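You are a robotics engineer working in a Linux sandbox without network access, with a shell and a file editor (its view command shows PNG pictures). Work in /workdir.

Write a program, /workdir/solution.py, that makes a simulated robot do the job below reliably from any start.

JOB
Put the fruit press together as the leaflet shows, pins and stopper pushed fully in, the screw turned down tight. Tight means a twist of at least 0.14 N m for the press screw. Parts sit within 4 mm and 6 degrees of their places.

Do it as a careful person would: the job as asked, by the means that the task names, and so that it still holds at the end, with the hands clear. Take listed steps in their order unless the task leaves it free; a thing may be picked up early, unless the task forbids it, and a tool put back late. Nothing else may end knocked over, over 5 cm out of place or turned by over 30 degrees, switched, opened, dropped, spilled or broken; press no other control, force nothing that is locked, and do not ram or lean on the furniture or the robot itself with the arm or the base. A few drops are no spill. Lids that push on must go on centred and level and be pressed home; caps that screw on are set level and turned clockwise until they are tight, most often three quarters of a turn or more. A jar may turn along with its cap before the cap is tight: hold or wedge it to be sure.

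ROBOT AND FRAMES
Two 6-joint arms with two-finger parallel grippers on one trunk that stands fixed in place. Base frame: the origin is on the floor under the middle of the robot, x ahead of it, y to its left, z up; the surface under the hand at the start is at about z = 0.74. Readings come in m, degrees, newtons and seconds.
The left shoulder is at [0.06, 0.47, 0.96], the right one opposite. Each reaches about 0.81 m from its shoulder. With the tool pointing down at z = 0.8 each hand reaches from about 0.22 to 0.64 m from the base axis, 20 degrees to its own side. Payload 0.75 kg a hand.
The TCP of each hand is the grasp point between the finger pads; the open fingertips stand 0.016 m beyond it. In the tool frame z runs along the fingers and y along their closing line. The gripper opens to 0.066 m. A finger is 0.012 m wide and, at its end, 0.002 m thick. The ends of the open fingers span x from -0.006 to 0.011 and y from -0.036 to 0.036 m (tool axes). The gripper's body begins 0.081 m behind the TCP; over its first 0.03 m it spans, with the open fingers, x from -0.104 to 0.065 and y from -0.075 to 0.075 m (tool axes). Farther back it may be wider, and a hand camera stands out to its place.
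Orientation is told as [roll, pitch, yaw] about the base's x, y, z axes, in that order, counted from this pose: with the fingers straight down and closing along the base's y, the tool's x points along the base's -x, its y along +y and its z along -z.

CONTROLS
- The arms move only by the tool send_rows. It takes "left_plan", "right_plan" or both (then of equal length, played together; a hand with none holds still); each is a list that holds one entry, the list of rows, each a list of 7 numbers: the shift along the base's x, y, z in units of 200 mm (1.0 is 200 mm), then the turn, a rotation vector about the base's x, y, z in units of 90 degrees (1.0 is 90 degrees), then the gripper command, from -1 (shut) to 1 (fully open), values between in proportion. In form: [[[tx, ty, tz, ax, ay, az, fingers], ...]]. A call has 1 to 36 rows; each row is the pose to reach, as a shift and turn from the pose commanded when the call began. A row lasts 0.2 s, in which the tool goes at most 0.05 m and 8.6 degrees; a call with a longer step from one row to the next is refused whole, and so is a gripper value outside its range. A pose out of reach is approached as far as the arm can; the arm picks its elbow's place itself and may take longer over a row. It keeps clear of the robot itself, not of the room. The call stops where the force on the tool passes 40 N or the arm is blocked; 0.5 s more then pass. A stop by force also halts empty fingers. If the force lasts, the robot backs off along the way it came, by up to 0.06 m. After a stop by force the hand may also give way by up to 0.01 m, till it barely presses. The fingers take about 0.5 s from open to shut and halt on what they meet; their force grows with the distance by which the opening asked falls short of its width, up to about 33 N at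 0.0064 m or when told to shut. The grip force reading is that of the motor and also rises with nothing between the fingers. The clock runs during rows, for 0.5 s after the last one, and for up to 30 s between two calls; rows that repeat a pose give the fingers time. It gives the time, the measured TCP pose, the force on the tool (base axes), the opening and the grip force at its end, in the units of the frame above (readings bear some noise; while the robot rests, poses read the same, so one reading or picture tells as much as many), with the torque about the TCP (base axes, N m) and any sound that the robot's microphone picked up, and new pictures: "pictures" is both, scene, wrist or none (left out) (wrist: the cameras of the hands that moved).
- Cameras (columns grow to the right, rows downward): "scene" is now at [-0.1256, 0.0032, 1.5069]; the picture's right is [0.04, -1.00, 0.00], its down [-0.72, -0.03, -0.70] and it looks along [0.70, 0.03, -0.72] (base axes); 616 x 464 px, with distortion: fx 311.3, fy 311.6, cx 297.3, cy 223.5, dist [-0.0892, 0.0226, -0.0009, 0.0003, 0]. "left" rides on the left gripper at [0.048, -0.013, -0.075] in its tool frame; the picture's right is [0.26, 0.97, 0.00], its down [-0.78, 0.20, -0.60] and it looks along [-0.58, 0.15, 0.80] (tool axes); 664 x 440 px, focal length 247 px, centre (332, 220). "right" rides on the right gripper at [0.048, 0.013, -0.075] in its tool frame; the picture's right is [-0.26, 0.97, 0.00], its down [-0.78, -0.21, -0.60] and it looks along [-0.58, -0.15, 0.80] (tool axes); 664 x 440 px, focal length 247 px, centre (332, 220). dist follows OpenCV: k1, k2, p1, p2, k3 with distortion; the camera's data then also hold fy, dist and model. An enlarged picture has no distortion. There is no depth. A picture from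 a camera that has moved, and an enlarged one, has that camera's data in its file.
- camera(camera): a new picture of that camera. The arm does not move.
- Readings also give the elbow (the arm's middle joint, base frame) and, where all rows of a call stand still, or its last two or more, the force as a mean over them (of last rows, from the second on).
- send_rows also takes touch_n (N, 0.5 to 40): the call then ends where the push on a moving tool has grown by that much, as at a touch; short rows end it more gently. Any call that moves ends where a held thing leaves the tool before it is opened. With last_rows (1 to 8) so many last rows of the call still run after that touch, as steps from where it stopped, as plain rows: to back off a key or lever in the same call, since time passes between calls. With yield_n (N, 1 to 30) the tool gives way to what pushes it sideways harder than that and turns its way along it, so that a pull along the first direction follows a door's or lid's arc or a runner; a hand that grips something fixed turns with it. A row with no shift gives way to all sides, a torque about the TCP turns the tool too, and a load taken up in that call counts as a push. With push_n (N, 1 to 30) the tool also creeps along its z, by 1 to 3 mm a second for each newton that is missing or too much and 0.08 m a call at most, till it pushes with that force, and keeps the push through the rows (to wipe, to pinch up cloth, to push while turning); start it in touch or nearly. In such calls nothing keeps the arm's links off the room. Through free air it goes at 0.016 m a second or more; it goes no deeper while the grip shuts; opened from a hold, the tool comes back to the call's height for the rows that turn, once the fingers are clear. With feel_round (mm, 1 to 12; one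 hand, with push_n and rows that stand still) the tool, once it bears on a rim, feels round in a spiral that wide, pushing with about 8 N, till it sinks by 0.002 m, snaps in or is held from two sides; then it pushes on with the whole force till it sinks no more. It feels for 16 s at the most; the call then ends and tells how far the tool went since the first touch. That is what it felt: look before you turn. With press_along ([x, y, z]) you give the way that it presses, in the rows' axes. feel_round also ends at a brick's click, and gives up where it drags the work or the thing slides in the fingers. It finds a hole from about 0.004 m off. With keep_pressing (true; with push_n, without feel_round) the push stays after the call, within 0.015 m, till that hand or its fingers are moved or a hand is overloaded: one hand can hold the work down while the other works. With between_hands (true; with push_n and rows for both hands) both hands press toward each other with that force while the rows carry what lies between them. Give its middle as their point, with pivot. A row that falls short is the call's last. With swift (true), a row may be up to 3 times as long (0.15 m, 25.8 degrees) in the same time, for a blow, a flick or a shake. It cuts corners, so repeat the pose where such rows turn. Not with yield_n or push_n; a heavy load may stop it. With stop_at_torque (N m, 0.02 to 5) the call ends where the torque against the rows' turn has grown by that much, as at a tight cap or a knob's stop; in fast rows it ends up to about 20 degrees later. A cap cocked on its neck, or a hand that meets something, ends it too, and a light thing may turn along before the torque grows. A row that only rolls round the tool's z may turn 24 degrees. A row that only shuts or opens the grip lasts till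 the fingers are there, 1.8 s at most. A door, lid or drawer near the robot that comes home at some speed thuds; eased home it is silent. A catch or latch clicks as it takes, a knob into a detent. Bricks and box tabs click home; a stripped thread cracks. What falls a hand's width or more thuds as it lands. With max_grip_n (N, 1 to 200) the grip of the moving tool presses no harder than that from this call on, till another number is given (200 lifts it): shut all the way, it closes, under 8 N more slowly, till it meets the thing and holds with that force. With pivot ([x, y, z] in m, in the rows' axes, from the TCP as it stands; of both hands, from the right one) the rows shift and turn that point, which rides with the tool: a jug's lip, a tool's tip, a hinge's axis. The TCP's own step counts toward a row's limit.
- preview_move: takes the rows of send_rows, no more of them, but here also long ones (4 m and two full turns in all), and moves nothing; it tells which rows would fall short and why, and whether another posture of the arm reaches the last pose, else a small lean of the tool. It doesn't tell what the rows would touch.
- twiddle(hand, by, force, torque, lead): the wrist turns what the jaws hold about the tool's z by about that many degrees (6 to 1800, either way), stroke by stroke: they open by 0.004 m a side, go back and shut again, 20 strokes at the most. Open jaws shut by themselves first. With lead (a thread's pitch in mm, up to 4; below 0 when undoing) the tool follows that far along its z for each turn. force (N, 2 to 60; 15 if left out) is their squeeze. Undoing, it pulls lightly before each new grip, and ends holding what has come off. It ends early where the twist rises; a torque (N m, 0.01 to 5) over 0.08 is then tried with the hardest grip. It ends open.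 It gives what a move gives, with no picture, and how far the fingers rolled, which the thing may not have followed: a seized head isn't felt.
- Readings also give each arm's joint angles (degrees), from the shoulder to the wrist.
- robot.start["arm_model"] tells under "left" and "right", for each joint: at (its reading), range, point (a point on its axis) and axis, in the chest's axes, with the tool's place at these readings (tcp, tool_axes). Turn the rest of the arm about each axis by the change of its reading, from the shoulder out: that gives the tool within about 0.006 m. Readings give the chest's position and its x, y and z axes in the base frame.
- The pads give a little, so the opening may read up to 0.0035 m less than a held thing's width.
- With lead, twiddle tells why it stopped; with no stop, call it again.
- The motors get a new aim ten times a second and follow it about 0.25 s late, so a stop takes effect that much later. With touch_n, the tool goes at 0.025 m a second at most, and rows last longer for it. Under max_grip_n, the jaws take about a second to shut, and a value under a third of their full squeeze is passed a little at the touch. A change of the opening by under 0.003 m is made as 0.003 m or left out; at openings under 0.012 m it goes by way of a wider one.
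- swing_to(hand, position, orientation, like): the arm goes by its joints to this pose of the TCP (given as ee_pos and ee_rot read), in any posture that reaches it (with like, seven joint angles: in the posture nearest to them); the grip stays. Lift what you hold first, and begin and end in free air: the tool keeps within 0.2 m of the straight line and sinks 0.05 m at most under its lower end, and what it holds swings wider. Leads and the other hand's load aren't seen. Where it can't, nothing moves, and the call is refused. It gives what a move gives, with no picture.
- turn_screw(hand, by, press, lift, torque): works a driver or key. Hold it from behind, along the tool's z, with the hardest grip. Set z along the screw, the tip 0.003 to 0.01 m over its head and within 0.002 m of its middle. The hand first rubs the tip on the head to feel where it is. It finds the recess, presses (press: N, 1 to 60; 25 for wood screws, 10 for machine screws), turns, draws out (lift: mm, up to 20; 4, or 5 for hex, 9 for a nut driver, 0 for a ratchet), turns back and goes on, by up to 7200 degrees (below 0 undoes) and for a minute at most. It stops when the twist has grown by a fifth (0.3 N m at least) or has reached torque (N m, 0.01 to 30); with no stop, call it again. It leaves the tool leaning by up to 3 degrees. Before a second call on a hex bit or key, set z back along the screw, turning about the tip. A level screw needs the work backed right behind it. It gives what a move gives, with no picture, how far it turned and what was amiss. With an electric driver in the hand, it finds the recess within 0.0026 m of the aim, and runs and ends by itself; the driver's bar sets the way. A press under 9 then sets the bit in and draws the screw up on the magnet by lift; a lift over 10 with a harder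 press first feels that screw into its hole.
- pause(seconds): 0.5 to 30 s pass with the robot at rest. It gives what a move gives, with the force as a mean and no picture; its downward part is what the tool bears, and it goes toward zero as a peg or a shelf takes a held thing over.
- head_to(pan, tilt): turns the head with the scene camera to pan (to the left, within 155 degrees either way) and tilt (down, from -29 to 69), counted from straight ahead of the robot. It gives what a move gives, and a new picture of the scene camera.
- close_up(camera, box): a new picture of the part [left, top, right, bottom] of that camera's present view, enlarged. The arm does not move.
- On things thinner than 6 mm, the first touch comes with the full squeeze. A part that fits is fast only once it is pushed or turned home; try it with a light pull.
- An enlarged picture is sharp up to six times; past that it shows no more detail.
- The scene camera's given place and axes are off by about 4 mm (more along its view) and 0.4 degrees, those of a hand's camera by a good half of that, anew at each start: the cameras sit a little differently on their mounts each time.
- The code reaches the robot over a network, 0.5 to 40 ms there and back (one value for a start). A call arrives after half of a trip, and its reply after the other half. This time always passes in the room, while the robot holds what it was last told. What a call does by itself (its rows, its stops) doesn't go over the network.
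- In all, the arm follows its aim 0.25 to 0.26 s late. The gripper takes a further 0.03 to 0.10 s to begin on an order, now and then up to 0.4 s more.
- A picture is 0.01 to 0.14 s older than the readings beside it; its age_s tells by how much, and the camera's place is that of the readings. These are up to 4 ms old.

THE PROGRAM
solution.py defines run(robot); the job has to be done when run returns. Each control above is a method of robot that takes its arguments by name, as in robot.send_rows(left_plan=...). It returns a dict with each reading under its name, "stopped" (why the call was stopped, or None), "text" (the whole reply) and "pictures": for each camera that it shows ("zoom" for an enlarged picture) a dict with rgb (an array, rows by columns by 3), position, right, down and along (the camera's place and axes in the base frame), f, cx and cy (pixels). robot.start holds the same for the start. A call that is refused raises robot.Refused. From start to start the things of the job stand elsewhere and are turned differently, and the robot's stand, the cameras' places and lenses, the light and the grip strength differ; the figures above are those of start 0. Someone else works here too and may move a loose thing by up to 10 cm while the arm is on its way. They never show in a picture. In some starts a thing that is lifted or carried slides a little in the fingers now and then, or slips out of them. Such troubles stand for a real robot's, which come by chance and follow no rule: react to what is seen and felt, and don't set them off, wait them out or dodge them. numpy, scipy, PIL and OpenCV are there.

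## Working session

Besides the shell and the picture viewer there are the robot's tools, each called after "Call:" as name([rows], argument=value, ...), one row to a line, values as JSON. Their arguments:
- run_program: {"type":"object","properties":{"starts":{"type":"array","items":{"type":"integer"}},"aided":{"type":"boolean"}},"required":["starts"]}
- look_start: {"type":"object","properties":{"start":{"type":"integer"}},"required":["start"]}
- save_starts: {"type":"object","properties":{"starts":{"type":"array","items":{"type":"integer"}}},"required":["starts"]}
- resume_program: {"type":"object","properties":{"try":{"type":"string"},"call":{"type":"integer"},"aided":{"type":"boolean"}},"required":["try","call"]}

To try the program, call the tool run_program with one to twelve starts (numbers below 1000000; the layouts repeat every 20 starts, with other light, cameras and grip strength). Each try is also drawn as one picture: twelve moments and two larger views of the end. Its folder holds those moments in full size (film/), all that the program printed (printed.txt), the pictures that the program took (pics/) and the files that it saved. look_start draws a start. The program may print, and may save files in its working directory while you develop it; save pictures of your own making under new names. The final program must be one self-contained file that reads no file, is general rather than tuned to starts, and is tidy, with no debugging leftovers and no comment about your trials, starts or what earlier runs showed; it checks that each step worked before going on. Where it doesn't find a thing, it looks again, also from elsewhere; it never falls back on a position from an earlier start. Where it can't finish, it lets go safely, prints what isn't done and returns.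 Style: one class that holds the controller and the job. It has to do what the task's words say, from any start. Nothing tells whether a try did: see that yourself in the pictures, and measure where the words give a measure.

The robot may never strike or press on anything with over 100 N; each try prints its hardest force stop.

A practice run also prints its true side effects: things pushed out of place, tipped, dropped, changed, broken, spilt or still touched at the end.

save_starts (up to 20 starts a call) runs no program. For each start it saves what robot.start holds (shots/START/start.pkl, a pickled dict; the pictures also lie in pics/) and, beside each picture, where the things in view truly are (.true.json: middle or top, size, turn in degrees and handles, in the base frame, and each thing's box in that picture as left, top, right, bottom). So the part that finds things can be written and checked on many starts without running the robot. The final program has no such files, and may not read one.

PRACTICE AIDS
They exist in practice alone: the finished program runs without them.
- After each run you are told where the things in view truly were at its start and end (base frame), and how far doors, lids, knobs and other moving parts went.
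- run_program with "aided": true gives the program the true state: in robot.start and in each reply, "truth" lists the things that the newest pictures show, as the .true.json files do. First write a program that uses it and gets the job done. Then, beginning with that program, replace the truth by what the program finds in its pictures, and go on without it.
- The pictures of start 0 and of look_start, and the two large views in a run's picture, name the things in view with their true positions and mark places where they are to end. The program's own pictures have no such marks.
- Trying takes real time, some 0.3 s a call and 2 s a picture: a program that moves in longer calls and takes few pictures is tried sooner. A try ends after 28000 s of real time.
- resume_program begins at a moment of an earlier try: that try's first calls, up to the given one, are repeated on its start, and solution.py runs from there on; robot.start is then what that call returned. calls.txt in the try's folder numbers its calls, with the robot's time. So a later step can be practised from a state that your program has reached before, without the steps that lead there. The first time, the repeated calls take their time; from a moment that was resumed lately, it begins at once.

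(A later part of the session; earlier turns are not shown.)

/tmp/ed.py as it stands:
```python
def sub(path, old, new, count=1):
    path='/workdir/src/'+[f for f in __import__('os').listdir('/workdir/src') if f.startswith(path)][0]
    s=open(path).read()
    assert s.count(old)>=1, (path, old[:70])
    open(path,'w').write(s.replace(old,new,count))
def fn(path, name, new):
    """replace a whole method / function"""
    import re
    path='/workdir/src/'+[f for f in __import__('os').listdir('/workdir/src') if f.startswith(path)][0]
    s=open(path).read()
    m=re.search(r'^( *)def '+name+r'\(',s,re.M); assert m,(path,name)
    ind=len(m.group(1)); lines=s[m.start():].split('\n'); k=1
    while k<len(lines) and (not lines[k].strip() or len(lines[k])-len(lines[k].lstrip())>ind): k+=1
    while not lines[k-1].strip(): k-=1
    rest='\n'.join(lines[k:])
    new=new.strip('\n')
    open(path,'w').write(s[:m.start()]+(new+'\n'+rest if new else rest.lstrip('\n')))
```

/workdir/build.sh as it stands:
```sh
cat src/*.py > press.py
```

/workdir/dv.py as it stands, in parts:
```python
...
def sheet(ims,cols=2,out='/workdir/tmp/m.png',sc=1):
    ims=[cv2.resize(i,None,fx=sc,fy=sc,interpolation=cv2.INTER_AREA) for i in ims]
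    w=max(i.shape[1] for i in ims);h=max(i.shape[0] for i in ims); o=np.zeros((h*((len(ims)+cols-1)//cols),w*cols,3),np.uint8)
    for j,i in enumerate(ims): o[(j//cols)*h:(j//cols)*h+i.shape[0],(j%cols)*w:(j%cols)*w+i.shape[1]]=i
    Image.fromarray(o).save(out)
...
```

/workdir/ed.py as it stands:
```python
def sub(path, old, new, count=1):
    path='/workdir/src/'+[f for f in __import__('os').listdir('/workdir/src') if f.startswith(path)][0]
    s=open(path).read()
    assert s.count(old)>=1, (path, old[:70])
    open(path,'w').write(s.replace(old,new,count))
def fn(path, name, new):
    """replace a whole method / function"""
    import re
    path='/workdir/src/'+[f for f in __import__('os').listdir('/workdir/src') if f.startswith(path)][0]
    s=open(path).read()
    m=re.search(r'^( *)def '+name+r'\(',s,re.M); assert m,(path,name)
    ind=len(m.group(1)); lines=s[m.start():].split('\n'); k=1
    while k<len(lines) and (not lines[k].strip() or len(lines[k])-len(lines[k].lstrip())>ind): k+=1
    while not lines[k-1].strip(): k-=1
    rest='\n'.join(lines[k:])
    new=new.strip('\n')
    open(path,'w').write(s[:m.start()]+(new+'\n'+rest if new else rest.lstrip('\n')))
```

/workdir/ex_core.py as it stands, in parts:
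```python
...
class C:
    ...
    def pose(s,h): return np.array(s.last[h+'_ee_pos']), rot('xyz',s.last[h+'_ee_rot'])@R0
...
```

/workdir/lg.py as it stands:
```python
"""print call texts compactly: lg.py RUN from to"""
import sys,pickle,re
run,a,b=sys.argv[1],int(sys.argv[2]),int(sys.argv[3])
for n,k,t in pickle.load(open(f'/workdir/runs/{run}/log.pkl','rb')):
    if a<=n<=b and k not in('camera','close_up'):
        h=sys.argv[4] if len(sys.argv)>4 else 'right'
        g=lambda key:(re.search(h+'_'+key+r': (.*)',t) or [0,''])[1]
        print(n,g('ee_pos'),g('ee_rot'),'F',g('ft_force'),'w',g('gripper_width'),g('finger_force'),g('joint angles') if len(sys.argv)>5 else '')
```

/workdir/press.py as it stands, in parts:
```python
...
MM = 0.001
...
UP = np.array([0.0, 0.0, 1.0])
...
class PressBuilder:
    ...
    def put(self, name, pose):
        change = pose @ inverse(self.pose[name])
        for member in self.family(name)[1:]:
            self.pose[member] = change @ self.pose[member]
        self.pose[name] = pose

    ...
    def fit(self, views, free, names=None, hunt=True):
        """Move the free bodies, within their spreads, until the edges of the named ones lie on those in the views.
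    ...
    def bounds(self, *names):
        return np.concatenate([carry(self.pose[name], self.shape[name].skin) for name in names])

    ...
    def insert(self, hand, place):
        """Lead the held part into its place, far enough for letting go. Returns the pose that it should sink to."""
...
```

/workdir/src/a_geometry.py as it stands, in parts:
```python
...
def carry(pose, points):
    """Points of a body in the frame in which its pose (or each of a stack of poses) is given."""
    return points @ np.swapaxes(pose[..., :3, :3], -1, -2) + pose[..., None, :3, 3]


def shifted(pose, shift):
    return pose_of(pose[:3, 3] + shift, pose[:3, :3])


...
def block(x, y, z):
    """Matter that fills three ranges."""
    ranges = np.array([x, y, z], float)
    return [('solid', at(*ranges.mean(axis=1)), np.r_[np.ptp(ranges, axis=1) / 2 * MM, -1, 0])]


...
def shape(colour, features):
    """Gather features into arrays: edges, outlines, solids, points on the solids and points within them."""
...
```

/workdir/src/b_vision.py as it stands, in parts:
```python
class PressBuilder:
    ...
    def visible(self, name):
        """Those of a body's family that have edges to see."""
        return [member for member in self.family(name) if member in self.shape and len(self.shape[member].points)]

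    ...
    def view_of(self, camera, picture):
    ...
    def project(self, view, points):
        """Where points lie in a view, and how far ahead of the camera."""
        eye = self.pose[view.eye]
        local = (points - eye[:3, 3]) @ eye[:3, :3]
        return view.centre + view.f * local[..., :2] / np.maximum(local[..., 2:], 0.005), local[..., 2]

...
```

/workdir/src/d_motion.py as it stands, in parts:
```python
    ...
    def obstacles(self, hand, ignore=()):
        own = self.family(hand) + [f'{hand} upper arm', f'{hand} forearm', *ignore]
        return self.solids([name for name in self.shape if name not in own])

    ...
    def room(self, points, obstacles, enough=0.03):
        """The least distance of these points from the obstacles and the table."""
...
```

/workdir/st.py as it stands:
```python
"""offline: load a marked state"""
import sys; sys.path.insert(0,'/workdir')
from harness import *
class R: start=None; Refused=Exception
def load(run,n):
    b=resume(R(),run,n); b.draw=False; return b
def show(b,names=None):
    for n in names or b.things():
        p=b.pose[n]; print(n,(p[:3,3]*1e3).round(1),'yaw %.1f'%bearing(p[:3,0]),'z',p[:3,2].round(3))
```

View /workdir/tmp/m.png

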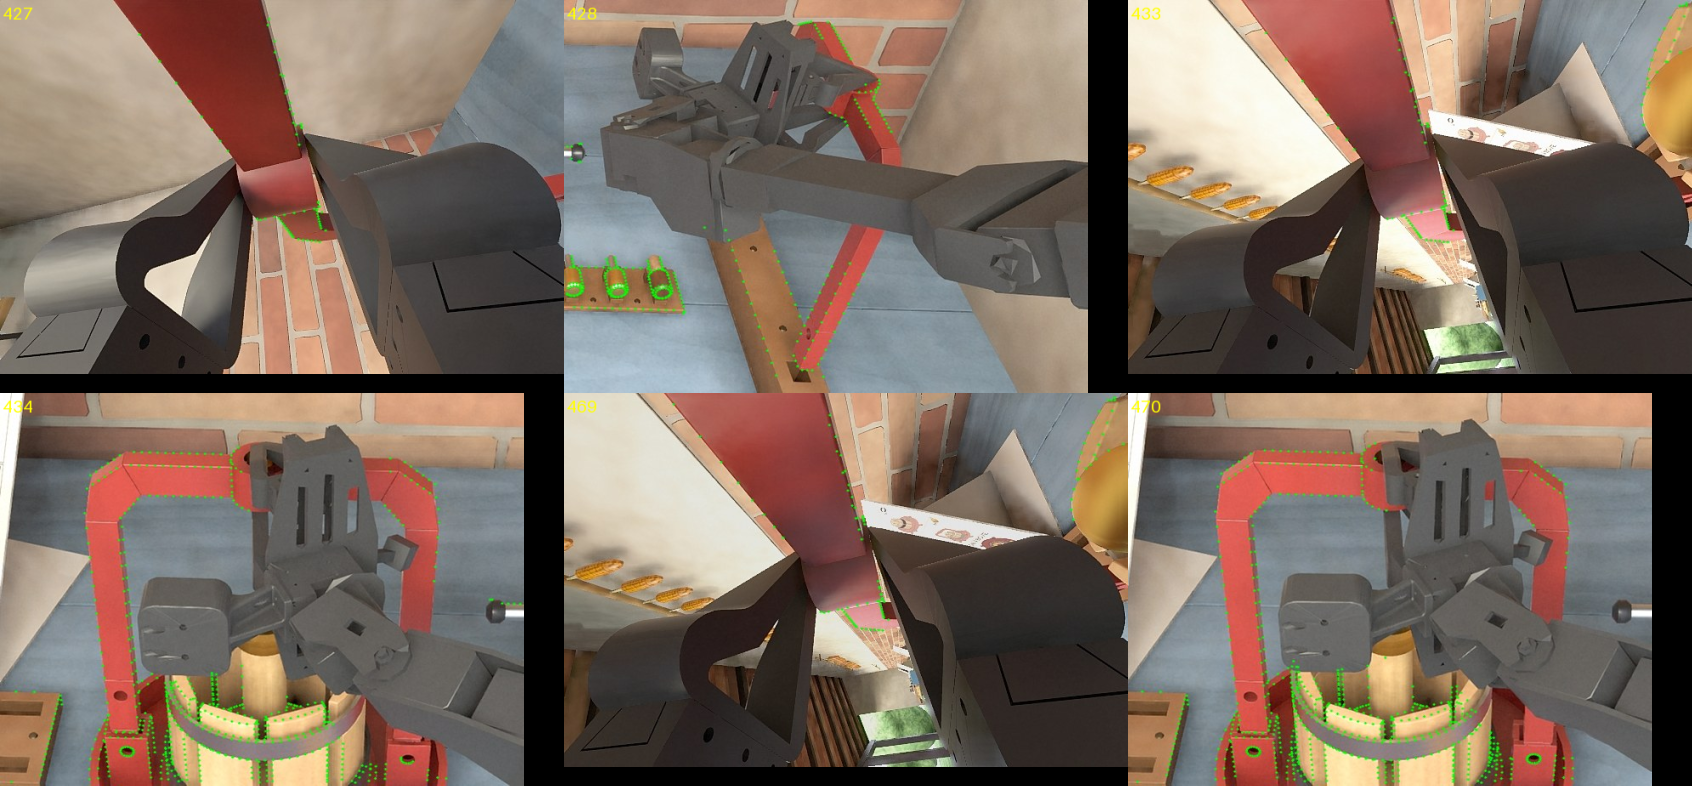

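```bash
cd /workdir; python3 lg.py 038_start44 534 546 right j; ls runs/038_start44/pics | tail -22 | grep png | tr '\n' ' '; python3 - <<'E'
from st import *
for n in (537,540,541):
    b=load('038_start44',n); show(b,['yoke','base']); print(b.lost,b.arms['right'].holds,b.arms['right'].width, b.room(b.bounds('yoke'),b.obstacles('right')))
b=load('038_start44',537)
pts,obs=b.bounds('yoke'),b.obstacles('right')
print([round(b.room(pts+l*UP,obs)*1e3,1) for l in np.arange(0,.16,.01)])
E
```

```text
534 [0.5982, 0.0325, 1.0272] [-89.3, -0.8, 119.7] F [1.4, 3.9, -5.6] w 0.0259 33.2 [47.9, 46.6, 0.0, 61.5, -132.1, 25.0, 45.9]
535 [0.5995, 0.0339, 1.0265] [-89.4, -0.7, 120.0] F [4.3, 5.5, -4.4] w 0.0259 32.9 [47.8, 47.0, 0.0, 61.0, -132.8, 24.6, 46.4]
536 [0.5994, 0.0343, 1.0265] [-89.4, -0.7, 120.1] F [9.7, 10.4, -4.6] w 0.0259 32.7 [47.8, 47.0, 0.0, 60.9, -133.1, 24.6, 46.6]
537 [0.5994, 0.0344, 1.0265] [-89.4, -0.7, 120.2] F [7.2, 7.3, -2.4] w 0.0259 33.0 [47.8, 47.0, 0.0, 60.9, -133.2, 24.5, 46.8]
538 [0.6012, 0.0343, 1.0281] [-87.6, -0.5, 120.0] F [1.3, 2.8, -9.9] w 0.0259 32.8 [47.7, 46.8, 0.0, 59.7, -127.1, 22.5, 40.5]
539 [0.6006, 0.0341, 1.0393] [-88.6, -0.5, 120.1] F [1.6, 1.5, -7.4] w 0.0506 2.2 [47.7, 46.1, 0.0, 59.5, -127.4, 22.4, 40.5]
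540 [0.6115, -0.0028, 1.0373] [-88.9, -0.8, 120.5] F [6.2, 5.8, -1.9] w 0.0503 1.0 [44.0, 41.9, 0.0, 67.9, -143.3, 23.0, 56.5]
541 [0.3685, 0.1935, 0.9634] [-81.8, 9.7, 149.7] F [-5.0, -6.1, -0.6] w 0.05 0.7 [67.6, 48.1, 0.0, 66.5, -150.2, 18.7, 53.0]
542 [0.4538, 0.1306, 0.9547] [-82.2, 7.2, 135.9] F [-5.0, -8.2, 0.4] w 0.05 0.5 [61.2, 47.1, 0.0, 70.6, -139.3, 25.2, 47.0]
543 [0.4516, 0.1316, 0.9635] [-83.0, 7.0, 136.5] F [0.4, 1.9, -0.5] w 0.05 0.5 [61.2, 46.2, 0.0, 71.0, -140.9, 25.0, 48.4]
544 [0.4756, 0.1069, 0.9606] [-82.9, 6.1, 131.7] F [-5.1, -5.5, -0.2] w 0.0499 0.0 [59.3, 45.6, 0.0, 72.7, -137.2, 27.4, 46.7]
545 [0.2305, -0.5504, 1.1159] [2.4, -0.5, 1.7] F [1.9, 0.6, 3.0] w 0.0499 0.1 [-27.6, -30.6, 0.0, 107.7, 2.4, 103.7, -28.8]
638_zoom.png 639_zoom.png 640_zoom.png 641_zoom.png 642_zoom.png 643_zoom.png 644_zoom.png 645_zoom.png 646_zoom.png 648_zoom.png 649_zoom.png yoke [592.4  54.2 813.1] yaw 90.0 z [-0.01 -0.01  1.  ]
base [591.3  53.6 740. ] yaw 0.0 z [0. 0. 1.]
set() yoke 0.0259 -0.0014379172169661641
yoke [589.3  50.  815.4] yaw 89.9 z [0.02 0.01 1.  ]
base [591.3  53.6 740. ] yaw 0.0 z [0. 0. 1.]
{'yoke'} None 0.0503 -0.00030770387837485147
yoke [589.3  50.  815.4] yaw 89.9 z [0.02 0.01 1.  ]
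base [591.3  53.6 740. ] yaw 0.0 z [0. 0. 1.]
{'yoke'} None 0.05 -0.00030770387837485147
[np.float64(-1.4), np.float64(8.6), np.float64(18.6), np.float64(20.0), np.float64(20.0), np.float64(20.4), np.float64(20.9), np.float64(24.9), np.float64(28.5), 30.0, 30.0, 30.0, 30.0, 30.0, 30.0, 30.0]
```

View /workdir/runs/038_start44/film.png

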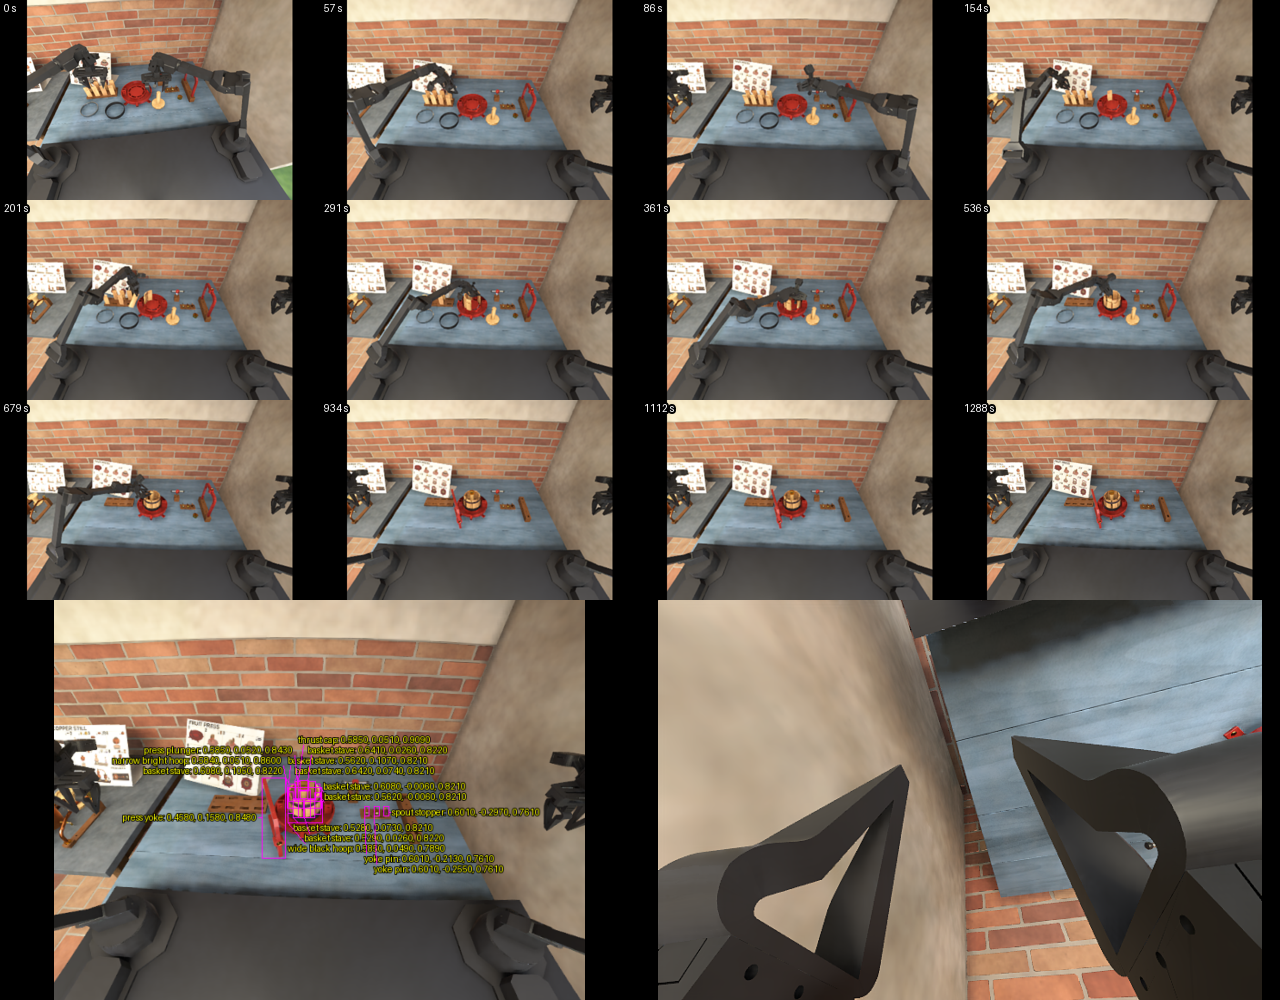

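```bash
cd /workdir; cat > mv.py <<'E'
import sys,pickle,numpy as np
np.set_printoptions(precision=2,suppress=True,linewidth=200,sign=' ')
run,a,b=sys.argv[1],int(sys.argv[2]),int(sys.argv[3])
for m in pickle.load(open(f'/workdir/runs/{run}/moves.pkl','rb')):
    if a<=m['n']<=b: print(m['n'],m['hand'][0],len(m['path']),'F' if m['free'] else '-','plan',(m['path'][-1]-m['q0']).round(1),'err',(m['q']-m['path'][-1]),'trim %.2f'%m['trim'][1],'Fz %.0f'%m['force'][2])
E
python3 mv.py 038_start44 419 452;  python3 mv.py 038_start44 520 538; python3 mv.py 038_start40 385 412 | grep " r "
```

```text
420 r 43 F plan [ 63.8  76.1 -29.1 -83.7  -3.5  61.3] err [ 0.02  0.29 -0.77 -0.13  0.07 -0.34] trim -0.05 Fz -2
423 r 6 F plan [-4.5 -0.9  2.5 -2.3 -3.7  1.1] err [-0.24 -0.03 -0.27 -0.06 -0.17 -0.18] trim -0.02 Fz -2
424 r 1 F plan [ 0.2  0.   0.   0.4  0.2  0. ] err [ 0.07 -0.01 -0.01 -0.24  0.06  0.01] trim -0.02 Fz -2
426 r 10 - plan [-0.  -5.8 -0.9 -0.7  0.5 -6.7] err [ 0.03 -0.09  0.03  0.01  0.21  0.15] trim -0.02 Fz -5
429 r 16 F plan [ 19.3   8.9 -25.1 -24.2 -67.8  -4.6] err [-0.04  0.49 -0.3   0.03 -0.07  0.16] trim -0.02 Fz -5
432 r 3 F plan [ 0.1  0.7  2.  -4.3  1.1  4.9] err [ 0.05  0.3   0.05 -0.12  0.09  0.49] trim 0.03 Fz -4
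435 r 1 F plan [ 0.  -0.3  0.   0.8  0.  -1. ] err [ 0.01  0.3  -0.35  0.51 -0.02 -0.18] trim 0.06 Fz -5
436 r 1 F plan [ 0.   0.   0.   0.   0.3  0. ] err [-0.01 -0.01 -0.01  0.26 -0.25  0.08] trim 0.06 Fz -7
437 r 1 F plan [ 0.  -0.2  0.   0.   0.  -0.6] err [ 0.01  0.15 -0.    0.08  0.01  0.29] trim 0.06 Fz -6
438 r 2 - plan [-0.1  0.2  0.8 -2.5  0.1  2.1] err [ 0.09 -0.17 -0.07  0.09  0.23 -0.64] trim 0.06 Fz -5
439 r 2 - plan [-0.1  0.2  0.1 -0.1 -0.2  0.7] err [ 0.18 -0.15 -0.16  0.38  0.32 -0.94] trim 0.06 Fz -3
440 r 2 - plan [-0.2  0.2  0.2 -0.4 -0.3  0.9] err [ 0.2  -0.06 -0.13 -0.35  0.25 -0.56] trim 0.06 Fz -4
441 r 1 - plan [-0.2 -0.5 -0.4  2.  -0.7 -1.4] err [-0.1   0.43 -0.26  0.5  -0.24 -0.44] trim 0.06 Fz -6
444 r 1 F plan [ 0.  -0.3  0.   0.  -0.2  0. ] err [ 0.04  0.22 -0.45  0.34 -0.21 -0.34] trim 0.06 Fz -6
445 r 1 F plan [ 0.   0.   0.   0.   0.  -0.4] err [-0.03  0.05 -0.07 -0.54 -0.    0.47] trim 0.06 Fz -5
446 r 1 F plan [ 0.   0.   0.   0.9  0.  -0.7] err [-0.02 -0.04  0.    0.8  -0.06 -0.81] trim 0.06 Fz -6
447 r 2 - plan [-0.1 -0.1  1.8 -4.8  0.5  5.2] err [ 0.03 -0.15 -0.09 -0.25  0.27 -0.13] trim 0.06 Fz -5
448 r 2 - plan [-0.   0.2  0.1  0.3 -0.2  0.1] err [ 0.07 -0.17 -0.07  0.03  0.14 -0.69] trim 0.06 Fz -4
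449 r 2 - plan [-0.1  0.2  0.1 -0.  -0.1  0.7] err [ 0.02 -0.1  -0.21 -0.08 -0.11 -0.64] trim 0.06 Fz -3
450 r 1 - plan [-0.  -0.5 -0.3  1.8 -0.3 -1.3] err [-0.11  0.42 -0.37  0.08 -0.22 -0.02] trim 0.06 Fz -6
520 r 1 - plan [-0.  -0.4 -0.3  1.9 -0.8 -2.1] err [-0.13  0.17  0.31  0.21  0.23  0.48] trim 0.06 Fz -5
523 r 1 F plan [ 0.  -0.2  0.  -2.  -0.4  1. ] err [ 0.03  0.15  0.15 -0.56  0.37  0.89] trim 0.06 Fz -6
524 r 1 F plan [ 0.   0.   0.  -0.2  0.   0. ] err [-0.02 -0.05  0.06 -0.3   0.05  0.29] trim 0.06 Fz -5
525 r 1 F plan [ 0.   0.   0.   0.  -0.1  0. ] err [ 0.02 -0.01  0.23 -0.63  0.21  0.75] trim 0.06 Fz -5
526 r 2 - plan [-0.1  0.4  0.1 -0.8  0.1  0.8] err [ 0.09 -0.27 -0.06  0.17  0.21  0.1 ] trim 0.06 Fz -5
527 r 2 - plan [-0.1  0.3  0.  -0.1 -0.2 -0.1] err [ 0.01 -0.19  0.02 -0.82  0.25  0.63] trim 0.06 Fz -2
528 r 2 - plan [-0.   0.2 -0.   0.8 -0.3 -0.6] err [ 0.13 -0.31  0.19  0.03  0.57 -0.14] trim 0.06 Fz -4
529 r 1 - plan [-0.1 -0.3 -0.7  1.9 -1.3 -1.9] err [-0.11 -0.09  0.68 -0.46  0.25  0.81] trim 0.06 Fz -6
532 r 1 F plan [ 0.  -0.2  0.   0.   0.   0. ] err [ 0.11  0.1   0.48 -0.01  0.45  0.22] trim 0.06 Fz -6
533 r 1 F plan [ 0.  -0.2  0.  -1.4  0.   0.9] err [ 0.01  0.13  0.33 -0.39  0.33  0.48] trim 0.06 Fz -5
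534 r 1 F plan [ 0.  -0.3  0.   0.   0.   0. ] err [ 0.01  0.25  0.01  0.24  0.07 -0.12] trim 0.06 Fz -6
535 r 2 - plan [-0.1  0.6 -0.7 -0.8 -0.7  0.5] err [ 0.02 -0.23  0.09  0.08  0.35 -0.03] trim 0.06 Fz -4
536 r 2 - plan [-0.   0.2 -0.1 -0.1 -0.4  0. ] err [ 0.02 -0.21  0.07 -0.19  0.29  0.2 ] trim 0.06 Fz -5
537 r 2 - plan [-0.   0.2 -0.1  0.2 -0.3 -0.2] err [-0.01 -0.22  0.07 -0.36  0.2   0.36] trim 0.06 Fz -2
538 r 5 - plan [-0.  -1.7 -1.7  6.5 -2.3 -7. ] err [-0.06  1.5   0.53 -0.37  0.26  0.72] trim 0.06 Fz -10
386 r 5 F plan [-4.4 -1.7  2.8 -2.1 -3.5  0.9] err [ 0.05 -0.42  0.3   0.05 -0.12  0.14] trim -0.02 Fz -2
387 r 1 F plan [ 0.   0.3  0.  -0.3  0.   0. ] err [ 0.   -0.   -0.   -0.09  0.01 -0.09] trim -0.06 Fz -1
389 r 10 - plan [ 0.  -6.  -0.8 -0.9  0.5 -6.9] err [ 0.06  0.05 -0.2   0.12  0.02  0.15] trim -0.06 Fz -6
392 r 16 F plan [ 19.7   8.2 -24.  -28.4 -66.4  -2.7] err [-0.01  0.34  0.39  0.11  0.16  0.14] trim -0.06 Fz -6
395 r 3 F plan [ 0.   2.2 -0.6 -3.5  0.9  3.8] err [-0.02  0.28  0.16  0.24  0.11  0.02] trim -0.03 Fz -7
398 r 1 F plan [ 0.  -0.3  0.  -0.6 -0.2  0. ] err [-0.02  0.26 -0.    0.5  -0.07 -0.38] trim 0.00 Fz -6
399 r 1 F plan [ 0.  -0.2  0.  -0.8  0.   0.6] err [-0.01  0.2   0.04  0.03  0.06  0.02] trim 0.00 Fz -7
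400 r 1 F plan [ 0.  -0.2  0.   0.   0.   0. ] err [-0.    0.18  0.21  0.49  0.11 -0.25] trim 0.00 Fz -6
401 r 1 - plan [-0.   0.3  0.3 -2.1  0.4  2.3] err [ 0.04  0.25  0.29  0.26  0.31  0.01] trim 0.00 Fz -6
402 r 3 - plan [-0.   0.9  0.4 -2.6  0.6  2.8] err [ 0.04  0.31  0.11  0.13  0.28  0.14] trim 0.00 Fz -7
403 r 6 - plan [-0.   1.8  0.7 -3.6  1.4  4. ] err [ 0.04  0.5  -0.01 -0.41  0.28  0.6 ] trim 0.00 Fz -6
404 r 1 - plan [-0.   0.2  0.2 -0.5  0.2  0.6] err [ 0.01  0.13 -0.02 -0.38  0.31  0.4 ] trim 0.00 Fz -4
408 r 7 - plan [ 2.  -7.1 14.2 -4.5  6.   6.9] err [ 0.01 -0.33  0.06 -0.11  0.18  0.22] trim 0.00 Fz -1
412 r 41 F plan [-79.7 -74.8  31.5 131.9  60.6 -75.2] err [-0.2   0.07 -0.15 -0.   -0.07 -0.56] trim 0.00 Fz -3
```

```bash
cd /workdir; ls runs/038_start40/fits | sed -n '/047/,/050/p' | tr '\n' ' '; cat > rv.py <<'E'
"""re-do a recorded fit offline: b,views,free,names=redo(run,n)"""
from st import *
from dv import *
import glob,json,re
def picfile(run,n):
    k=0
    for l in open(f'/workdir/runs/{run}/calls.txt'): pass
def pics(run):
    """call number -> picture file"""
    log=pickle.load(open(f'/workdir/runs/{run}/log.pkl','rb')); fs=sorted(glob.glob(f'/workdir/runs/{run}/pics/*.png')); 
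    fs=[f for f in fs if int(os.path.basename(f).split('_')[0])>0]; fs.sort(key=lambda f:int(os.path.basename(f).split('_')[0]))
    ns=[n for n,k,t in log if k in('camera','close_up','head_to')]
    return dict(zip(ns,fs))
def view(b,run,n,cam=None):
    f=pics(run)[n]; d=json.load(open(f[:-3]+'json')); d['rgb']=np.array(Image.open(f).convert('RGB'))
    v=b.view_of(cam or {'zoom':'scene'}.get(f[:-4].split('_')[-1],f[:-4].split('_')[-1]),d); v.n=n; return v
def redo(run,n,which=0):
    fs=sorted(glob.glob(f'/workdir/runs/{run}/fits/{n:04d}_*.pkl'),key=lambda f:int(f[:-4].split('_')[-1]))
    st=sorted(int(f[:-4].split('_')[-1]) for f in glob.glob(f'/workdir/runs/{run}/state_*.pkl'))
    b=load(run,max([s for s in st if s<=n] or st[:1]))
    b.pose,b.parent,free,names,hunt,vs=pickle.load(open(fs[which],'rb'))
    return b,[view(b,run,v[3],v[0]) for v in vs],free,names
E
python3 - <<'E'
from rv import *
ims=[]
for n,box in ((477,(270,0,470,260)),(493,(230,0,430,260))):
    b,vs,free,names=redo('038_start40',n); b.fit(vs,free)
    v=vs[0]; im=cv2.resize((255*(v.rgb/255.)**.7).astype(np.uint8),None,fx=4,fy=4,interpolation=cv2.INTER_CUBIC)
    def dr(pts,c):
        u=b.project(v,carry(b.pose['cradle'],np.array(pts)*MM))[0]; cv2.polylines(im,[((u+.5)*4).astype(np.int32)],True,c,1,cv2.LINE_AA)
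    for y in (42,0):
        dr([(-18,y-6,12),(0,y-6,12),(0,y+6,12),(-18,y+6,12)],(0,255,0)); dr([(12,y-6,17),(20,y-6,17),(20,y+6,17),(12,y+6,17)],(0,255,255))
    ims.append(im[box[1]*4:box[3]*4,box[0]*4:box[2]*4])
sheet(ims,2)
E
```

```text
0047.jpg 0047_26.pkl 0052.jpg 0053.jpg 0053_27.pkl 0055.jpg 0056.jpg 0056_28.pkl 0058.jpg 0059.jpg 0059_29.pkl 0063.jpg 0064.jpg 0064_30.pkl 0067.jpg 0068.jpg 0068_31.pkl 0070.jpg 0071.jpg 0071_32.pkl 0075.jpg 0076.jpg 0076_33.pkl 0078.jpg 0079.jpg 0079_34.pkl 0081.jpg 0082.jpg 0082_35.pkl 0088.jpg 0089.jpg 0089_36.pkl 0092.jpg 0093.jpg 0093_37.pkl 0095.jpg 0096.jpg 0096_38.pkl 0100.jpg 0101.jpg 0101_39.pkl 0104.jpg 0105.jpg 0105_40.pkl 0107.jpg 0108.jpg 0108_41.pkl 0118.jpg 0119.jpg 0119_42.pkl 0123.jpg 0124.jpg 0124_43.pkl 0126.jpg 0127.jpg 0127_44.pkl 0131.jpg 0132.jpg 0132_45.pkl 0134.jpg 0135.jpg 0135_46.pkl 0137.jpg 0138.jpg 0138_47.pkl 0144.jpg 0145.jpg 0145_48.pkl 0147.jpg 0148.jpg 0148_49.pkl 0151.jpg 0152.jpg 0152_50.pkl 0155.jpg 0156.jpg 0156_51.pkl 0159.jpg 0160.jpg 0160_52.pkl 0164.jpg 0165.jpg 0165_53.pkl 0168.jpg 0169.jpg 0169_54.pkl 0171.jpg 0172.jpg 0172_55.pkl 0178.jpg 0179.jpg 0179_56.pkl 0183.jpg 0184.jpg 0184_57.pkl 0186.jpg 0187.jpg 0187_58.pkl 0191.jpg 0192.jpg 0192_59.pkl 0194.jpg 0195.jpg 0195_60.pkl 0197.jpg 0198.jpg 0198_61.pkl 0203.jpg 0204.jpg 0204_62.pkl 0208.jpg 0209.jpg 0209_63.pkl 0211.jpg 0212.jpg 0212_64.pkl 0216.jpg 0217.jpg 0217_65.pkl 0219.jpg 0220.jpg 0220_66.pkl 0222.jpg 0223.jpg 0223_67.pkl 0226.jpg 0227.jpg 0227_68.pkl 0230.jpg 0231.jpg 0231_69.pkl 0233.jpg 0234.jpg 0234_70.pkl 0238.jpg 0239.jpg 0239_71.pkl 0242.jpg 0243.jpg 0243_72.pkl 0245.jpg 0246.jpg 0246_73.pkl 0250.jpg 0251.jpg 0251_74.pkl 0254.jpg 0255.jpg 0255_75.pkl 0257.jpg 0258.jpg 0259.jpg 0259_76.pkl 0260.jpg 0262.jpg 0263.jpg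 0263_77.pkl 0268.jpg 0269.jpg 0269_78.pkl 0272.jpg 0273.jpg 0273_79.pkl 0275.jpg 0276.jpg 0276_80.pkl 0280.jpg 0281.jpg 0281_81.pkl 0284.jpg 0285.jpg 0285_82.pkl 0287.jpg 0288.jpg 0289.jpg 0289_83.pkl 0290.jpg 0292.jpg 0293.jpg 0293_84.pkl 0297.jpg 0298.jpg 0298_85.pkl 0300.jpg 0301.jpg 0301_86.pkl 0303.jpg 0304.jpg 0304_87.pkl 0308.jpg 0309.jpg 0309_88.pkl 0312.jpg 0313.jpg 0313_89.pkl 0315.jpg 0316.jpg 0317.jpg 0317_90.pkl 0318.jpg 0319.jpg 0321.jpg 0322.jpg 0322_91.pkl 0326.jpg 0327.jpg 0327_92.pkl 0329.jpg 0330.jpg 0330_93.pkl 0330_94.pkl 0330_95.pkl 0332.jpg 0333.jpg 0333_96.pkl 0342.jpg 0343.jpg 0343_97.pkl 0343_98.pkl 0343_99.pkl 0346.jpg 0347.jpg 0347_100.pkl 0349.jpg 0350.jpg 0351.jpg 0351_101.pkl 0353.jpg 0354.jpg 0354_102.pkl 0354_103.pkl 0358.jpg 0359.jpg 0359_104.pkl 0359_105.pkl 0361.jpg 0362.jpg 0362_106.pkl 0362_107.pkl 0364.jpg 0365.jpg 0365_108.pkl 0365_109.pkl 0365_110.pkl 0371.jpg 0372.jpg 0372_111.pkl 0372_112.pkl 0375.jpg 0376.jpg 0376_113.pkl 0378.jpg 0379.jpg 0380.jpg 0380_114.pkl 0381.jpg 0384.jpg 0385.jpg 0385_115.pkl 0390.jpg 0391.jpg 0391_116.pkl 0393.jpg 0394.jpg 0394_117.pkl 0396.jpg 0397.jpg 0397_118.pkl 0405.jpg 0406.jpg 0406_119.pkl 0409.jpg 0410.jpg 0410_120.pkl 0413.jpg 0414.jpg 0415.jpg 0415_121.pkl 0417.jpg 0418.jpg 0418_122.pkl 0423.jpg 0424.jpg 0424_123.pkl 0426.jpg 0427.jpg 0427_124.pkl 0429.jpg 0430.jpg 0430_125.pkl 0436.jpg 0437.jpg 0437_126.pkl 0439.jpg 0440.jpg 0440_127.pkl 0443.jpg 0444.jpg 0444_128.pkl 0446.jpg 0447.jpg 0448.jpg 0448_129.pkl 0449.jpg 0451.jpg 0452.jpg 0452_130.pkl 0456.jpg 0457.jpg 0457_131.pkl 0463.jpg 0464.jpg 0465.jpg 0465_132.pkl 0466.jpg 0467.jpg 0468.jpg 0469.jpg 0471.jpg 0472.jpg 0473.jpg 0474.jpg 0474_133.pkl 0476.jpg 0477.jpg 0477_134.pkl 0484.jpg 0485.jpg 0486.jpg 0486_135.pkl 0487.jpg 0488.jpg 0489.jpg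 0490.jpg 0490_136.pkl 0492.jpg 0493.jpg 0493_137.pkl 0500.jpg 
```

View /workdir/tmp/m.png

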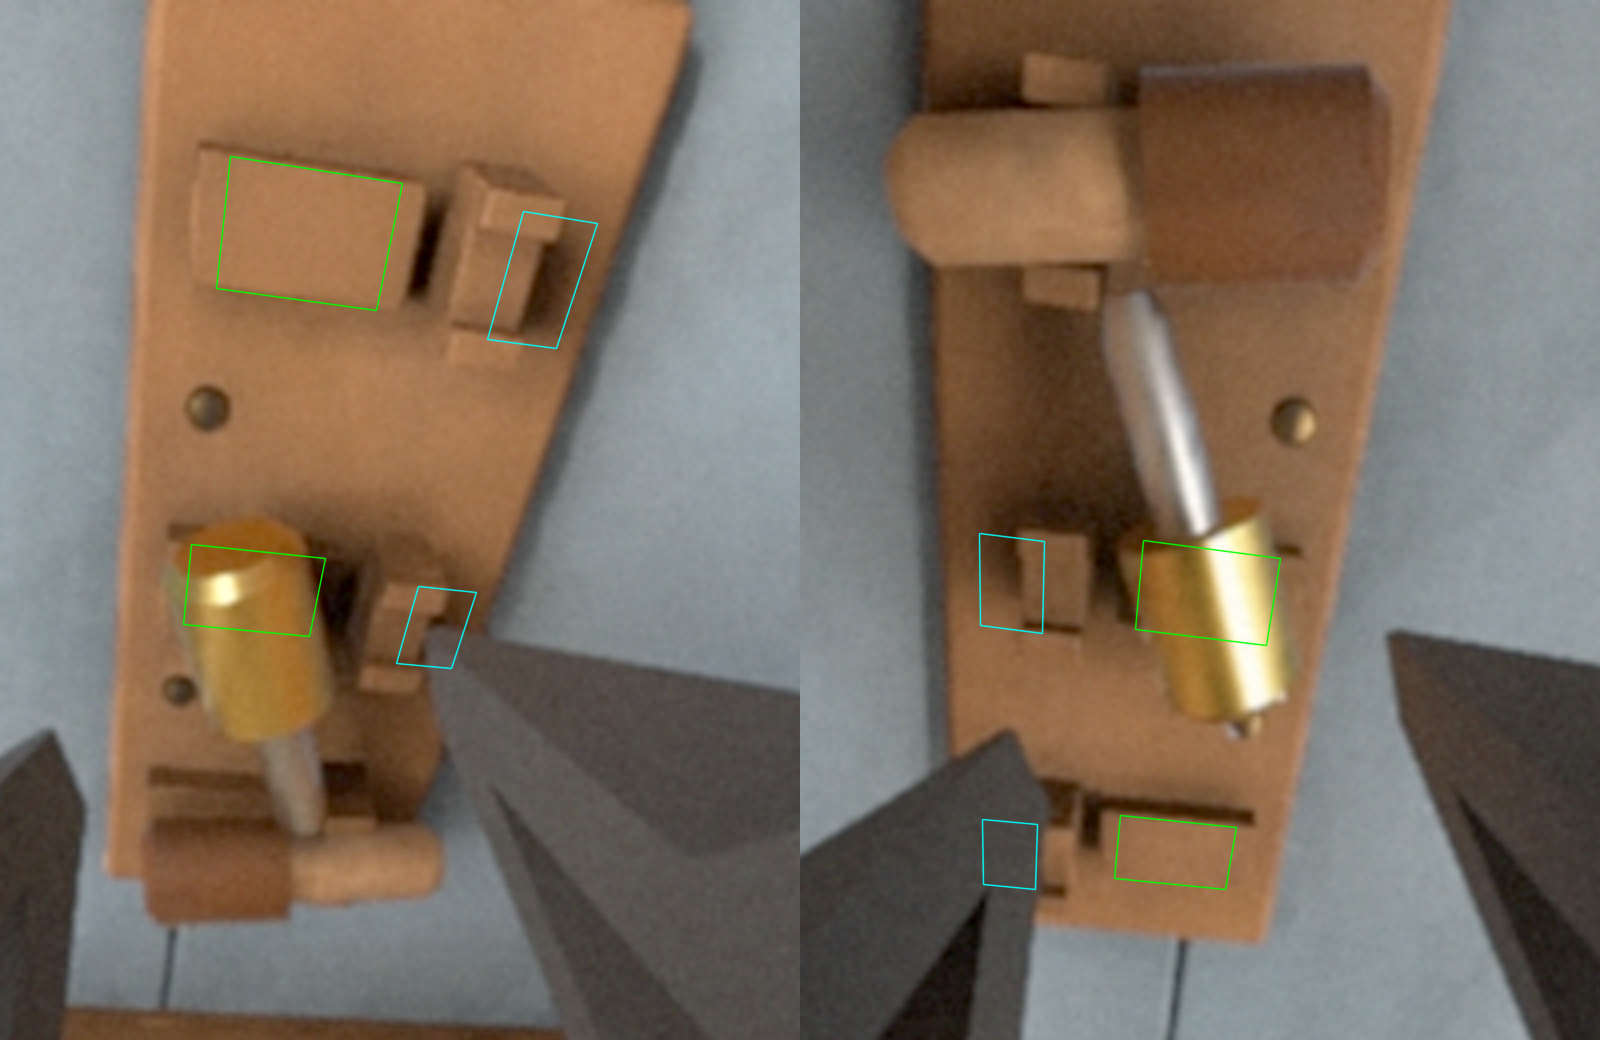

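```bash
cd /workdir; python3 - <<'E'
from ed import *
fn('a','cradle_shape','''
def cradle_shape():
    """Each pin has a saddle for its head and a notched post for its shank."""
    parts = box(27.2, 64.6, 0, 5.2)
    for y, notch in ((42, 4.5), (0, 4.5), (-42, 6.5)):
        parts += block((-20.5, 2), (y - 7, y + 7), (5, 12)) + block((7.5, 14.5), (y - notch, y + notch), (5, 21.5 - notch))
        for side in (1, -1):
            parts += block((7.5, 14.5), sorted((y + side * notch, y + side * (notch + 4))), (5, 21))
    return shape('warm', parts)
''')
E
sh build.sh; cat > tmp/sl.py <<'E'
import sys; sys.path.insert(0,'/workdir')
from rv import *
import rv,functools
rv.pics=functools.lru_cache(None)(rv.pics)
run=sys.argv[1]
for l in open(f'/workdir/runs/{run}/printed.txt'):
    m=re.match(r'(\d+)   sight (.*) all (\S+) part (\S+)',l)
    if not m: continue
    n=int(m[1]); b,vs,free,names=redo(run,n)
    body=[k for k in free if 'grip' in k]
    if not body: continue
    body=body[0]; doubt=free[body]
    b.fit(vs,free); first=b.pose[body]; p0=b.pose[m[2]]; out=[]
    for slide,scale in ((0,1),(0,4),(4,1),(8,1),(12,1),(16,1),(20,1)):
        b.put(body,shifted(first,-slide*MM*UP)); r=b.fit(vs,{body:scale*doubt},b.visible(body)); out.append((r.evidence,(b.pose[m[2]]-p0)[:3,3]*1e3,r.shown,r.overall))
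    k=int(np.argmax([o[0] for o in out]))
    if out[k][0]-out[0][0]>2 and np.linalg.norm(out[k][1])>1.5: print(run[-2:],n,m[2],'%.2f/%d'%(out[0][3],out[0][2]),'k',k,'gain %.1f %.2f'%(out[k][0]-out[0][0],(out[k][0]-out[0][0])/out[0][2]),out[k][1].round(1))
E
for r in 40 41 43 44; do python3 tmp/sl.py 038_start$r > tmp/sl$r.txt 2>&1 & done; wait; cat tmp/sl40.txt tmp/sl41.txt tmp/sl44.txt; head -12 tmp/sl43.txt; grep -v "stave 2" tmp/sl43.txt; wc -l tmp/sl43.txt
```

```text
40 145 stave 3 0.71/67 k 1 gain 8.6 0.13 [-1.  -0.7  0.9]
40 148 stave 3 0.76/68 k 1 gain 3.8 0.06 [-1.5 -0.7  1.3]
40 330 plunger 0.73/272 k 1 gain 2.3 0.01 [  9.5 -13.1   2.4]
40 343 plunger 0.58/97 k 1 gain 20.5 0.21 [-1.7  1.7  1.9]
41 255 stave 4 0.85/68 k 1 gain 2.6 0.04 [1.7 0.  0.1]
44 182 stave 6 0.71/81 k 1 gain 20.2 0.25 [-3.1  0.2 -5.1]
44 185 stave 6 0.70/78 k 2 gain 19.0 0.24 [-1.6  0.1 -5.1]
44 461 yoke 0.70/213 k 1 gain 4.3 0.02 [-2.8 -0.4 -0.1]
43 199 stave 7 0.87/99 k 1 gain 4.0 0.04 [ 0.8 -0.1 -1.3]
43 227 stave 6 0.86/82 k 1 gain 5.4 0.07 [ 1.5 -0.1 -1.4]
43 234 stave 6 0.76/69 k 1 gain 7.6 0.11 [ 0.1 -0.  -1.5]
43 274 stave 2 0.71/114 k 5 gain 20.6 0.18 [ -0.8  -0.4 -12.4]
43 278 stave 2 0.58/116 k 4 gain 26.3 0.23 [ -6.6   0.3 -13.4]
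43 281 stave 2 0.67/119 k 3 gain 18.8 0.16 [-0.  -0.  -7.2]
43 292 stave 2 0.75/106 k 2 gain 10.5 0.10 [ 0.1 -0.  -5. ]
43 295 stave 2 0.64/117 k 3 gain 17.8 0.15 [-0.1  0.  -7.3]
43 305 stave 2 0.73/105 k 2 gain 6.9 0.07 [ 0.1  0.  -5.1]
43 308 stave 2 0.66/119 k 3 gain 11.0 0.09 [-0.1 -0.  -7. ]
43 316 stave 2 0.76/101 k 2 gain 6.0 0.06 [-0.4 -0.  -4.8]
43 319 stave 2 0.70/119 k 2 gain 7.9 0.07 [-0.3 -0.  -4.9]
43 199 stave 7 0.87/99 k 1 gain 4.0 0.04 [ 0.8 -0.1 -1.3]
43 227 stave 6 0.86/82 k 1 gain 5.4 0.07 [ 1.5 -0.1 -1.4]
43 234 stave 6 0.76/69 k 1 gain 7.6 0.11 [ 0.1 -0.  -1.5]
43 860 cap 0.46/33 k 1 gain 12.4 0.37 [ 1.3  0.9 -1.4]
43 871 cap 0.57/29 k 2 gain 3.6 0.12 [-0.2 -0.1 -2.2]
43 966 pin 1 0.53/60 k 2 gain 2.4 0.04 [ 1.2 -0.8 -2.4]
55 tmp/sl43.txt
```

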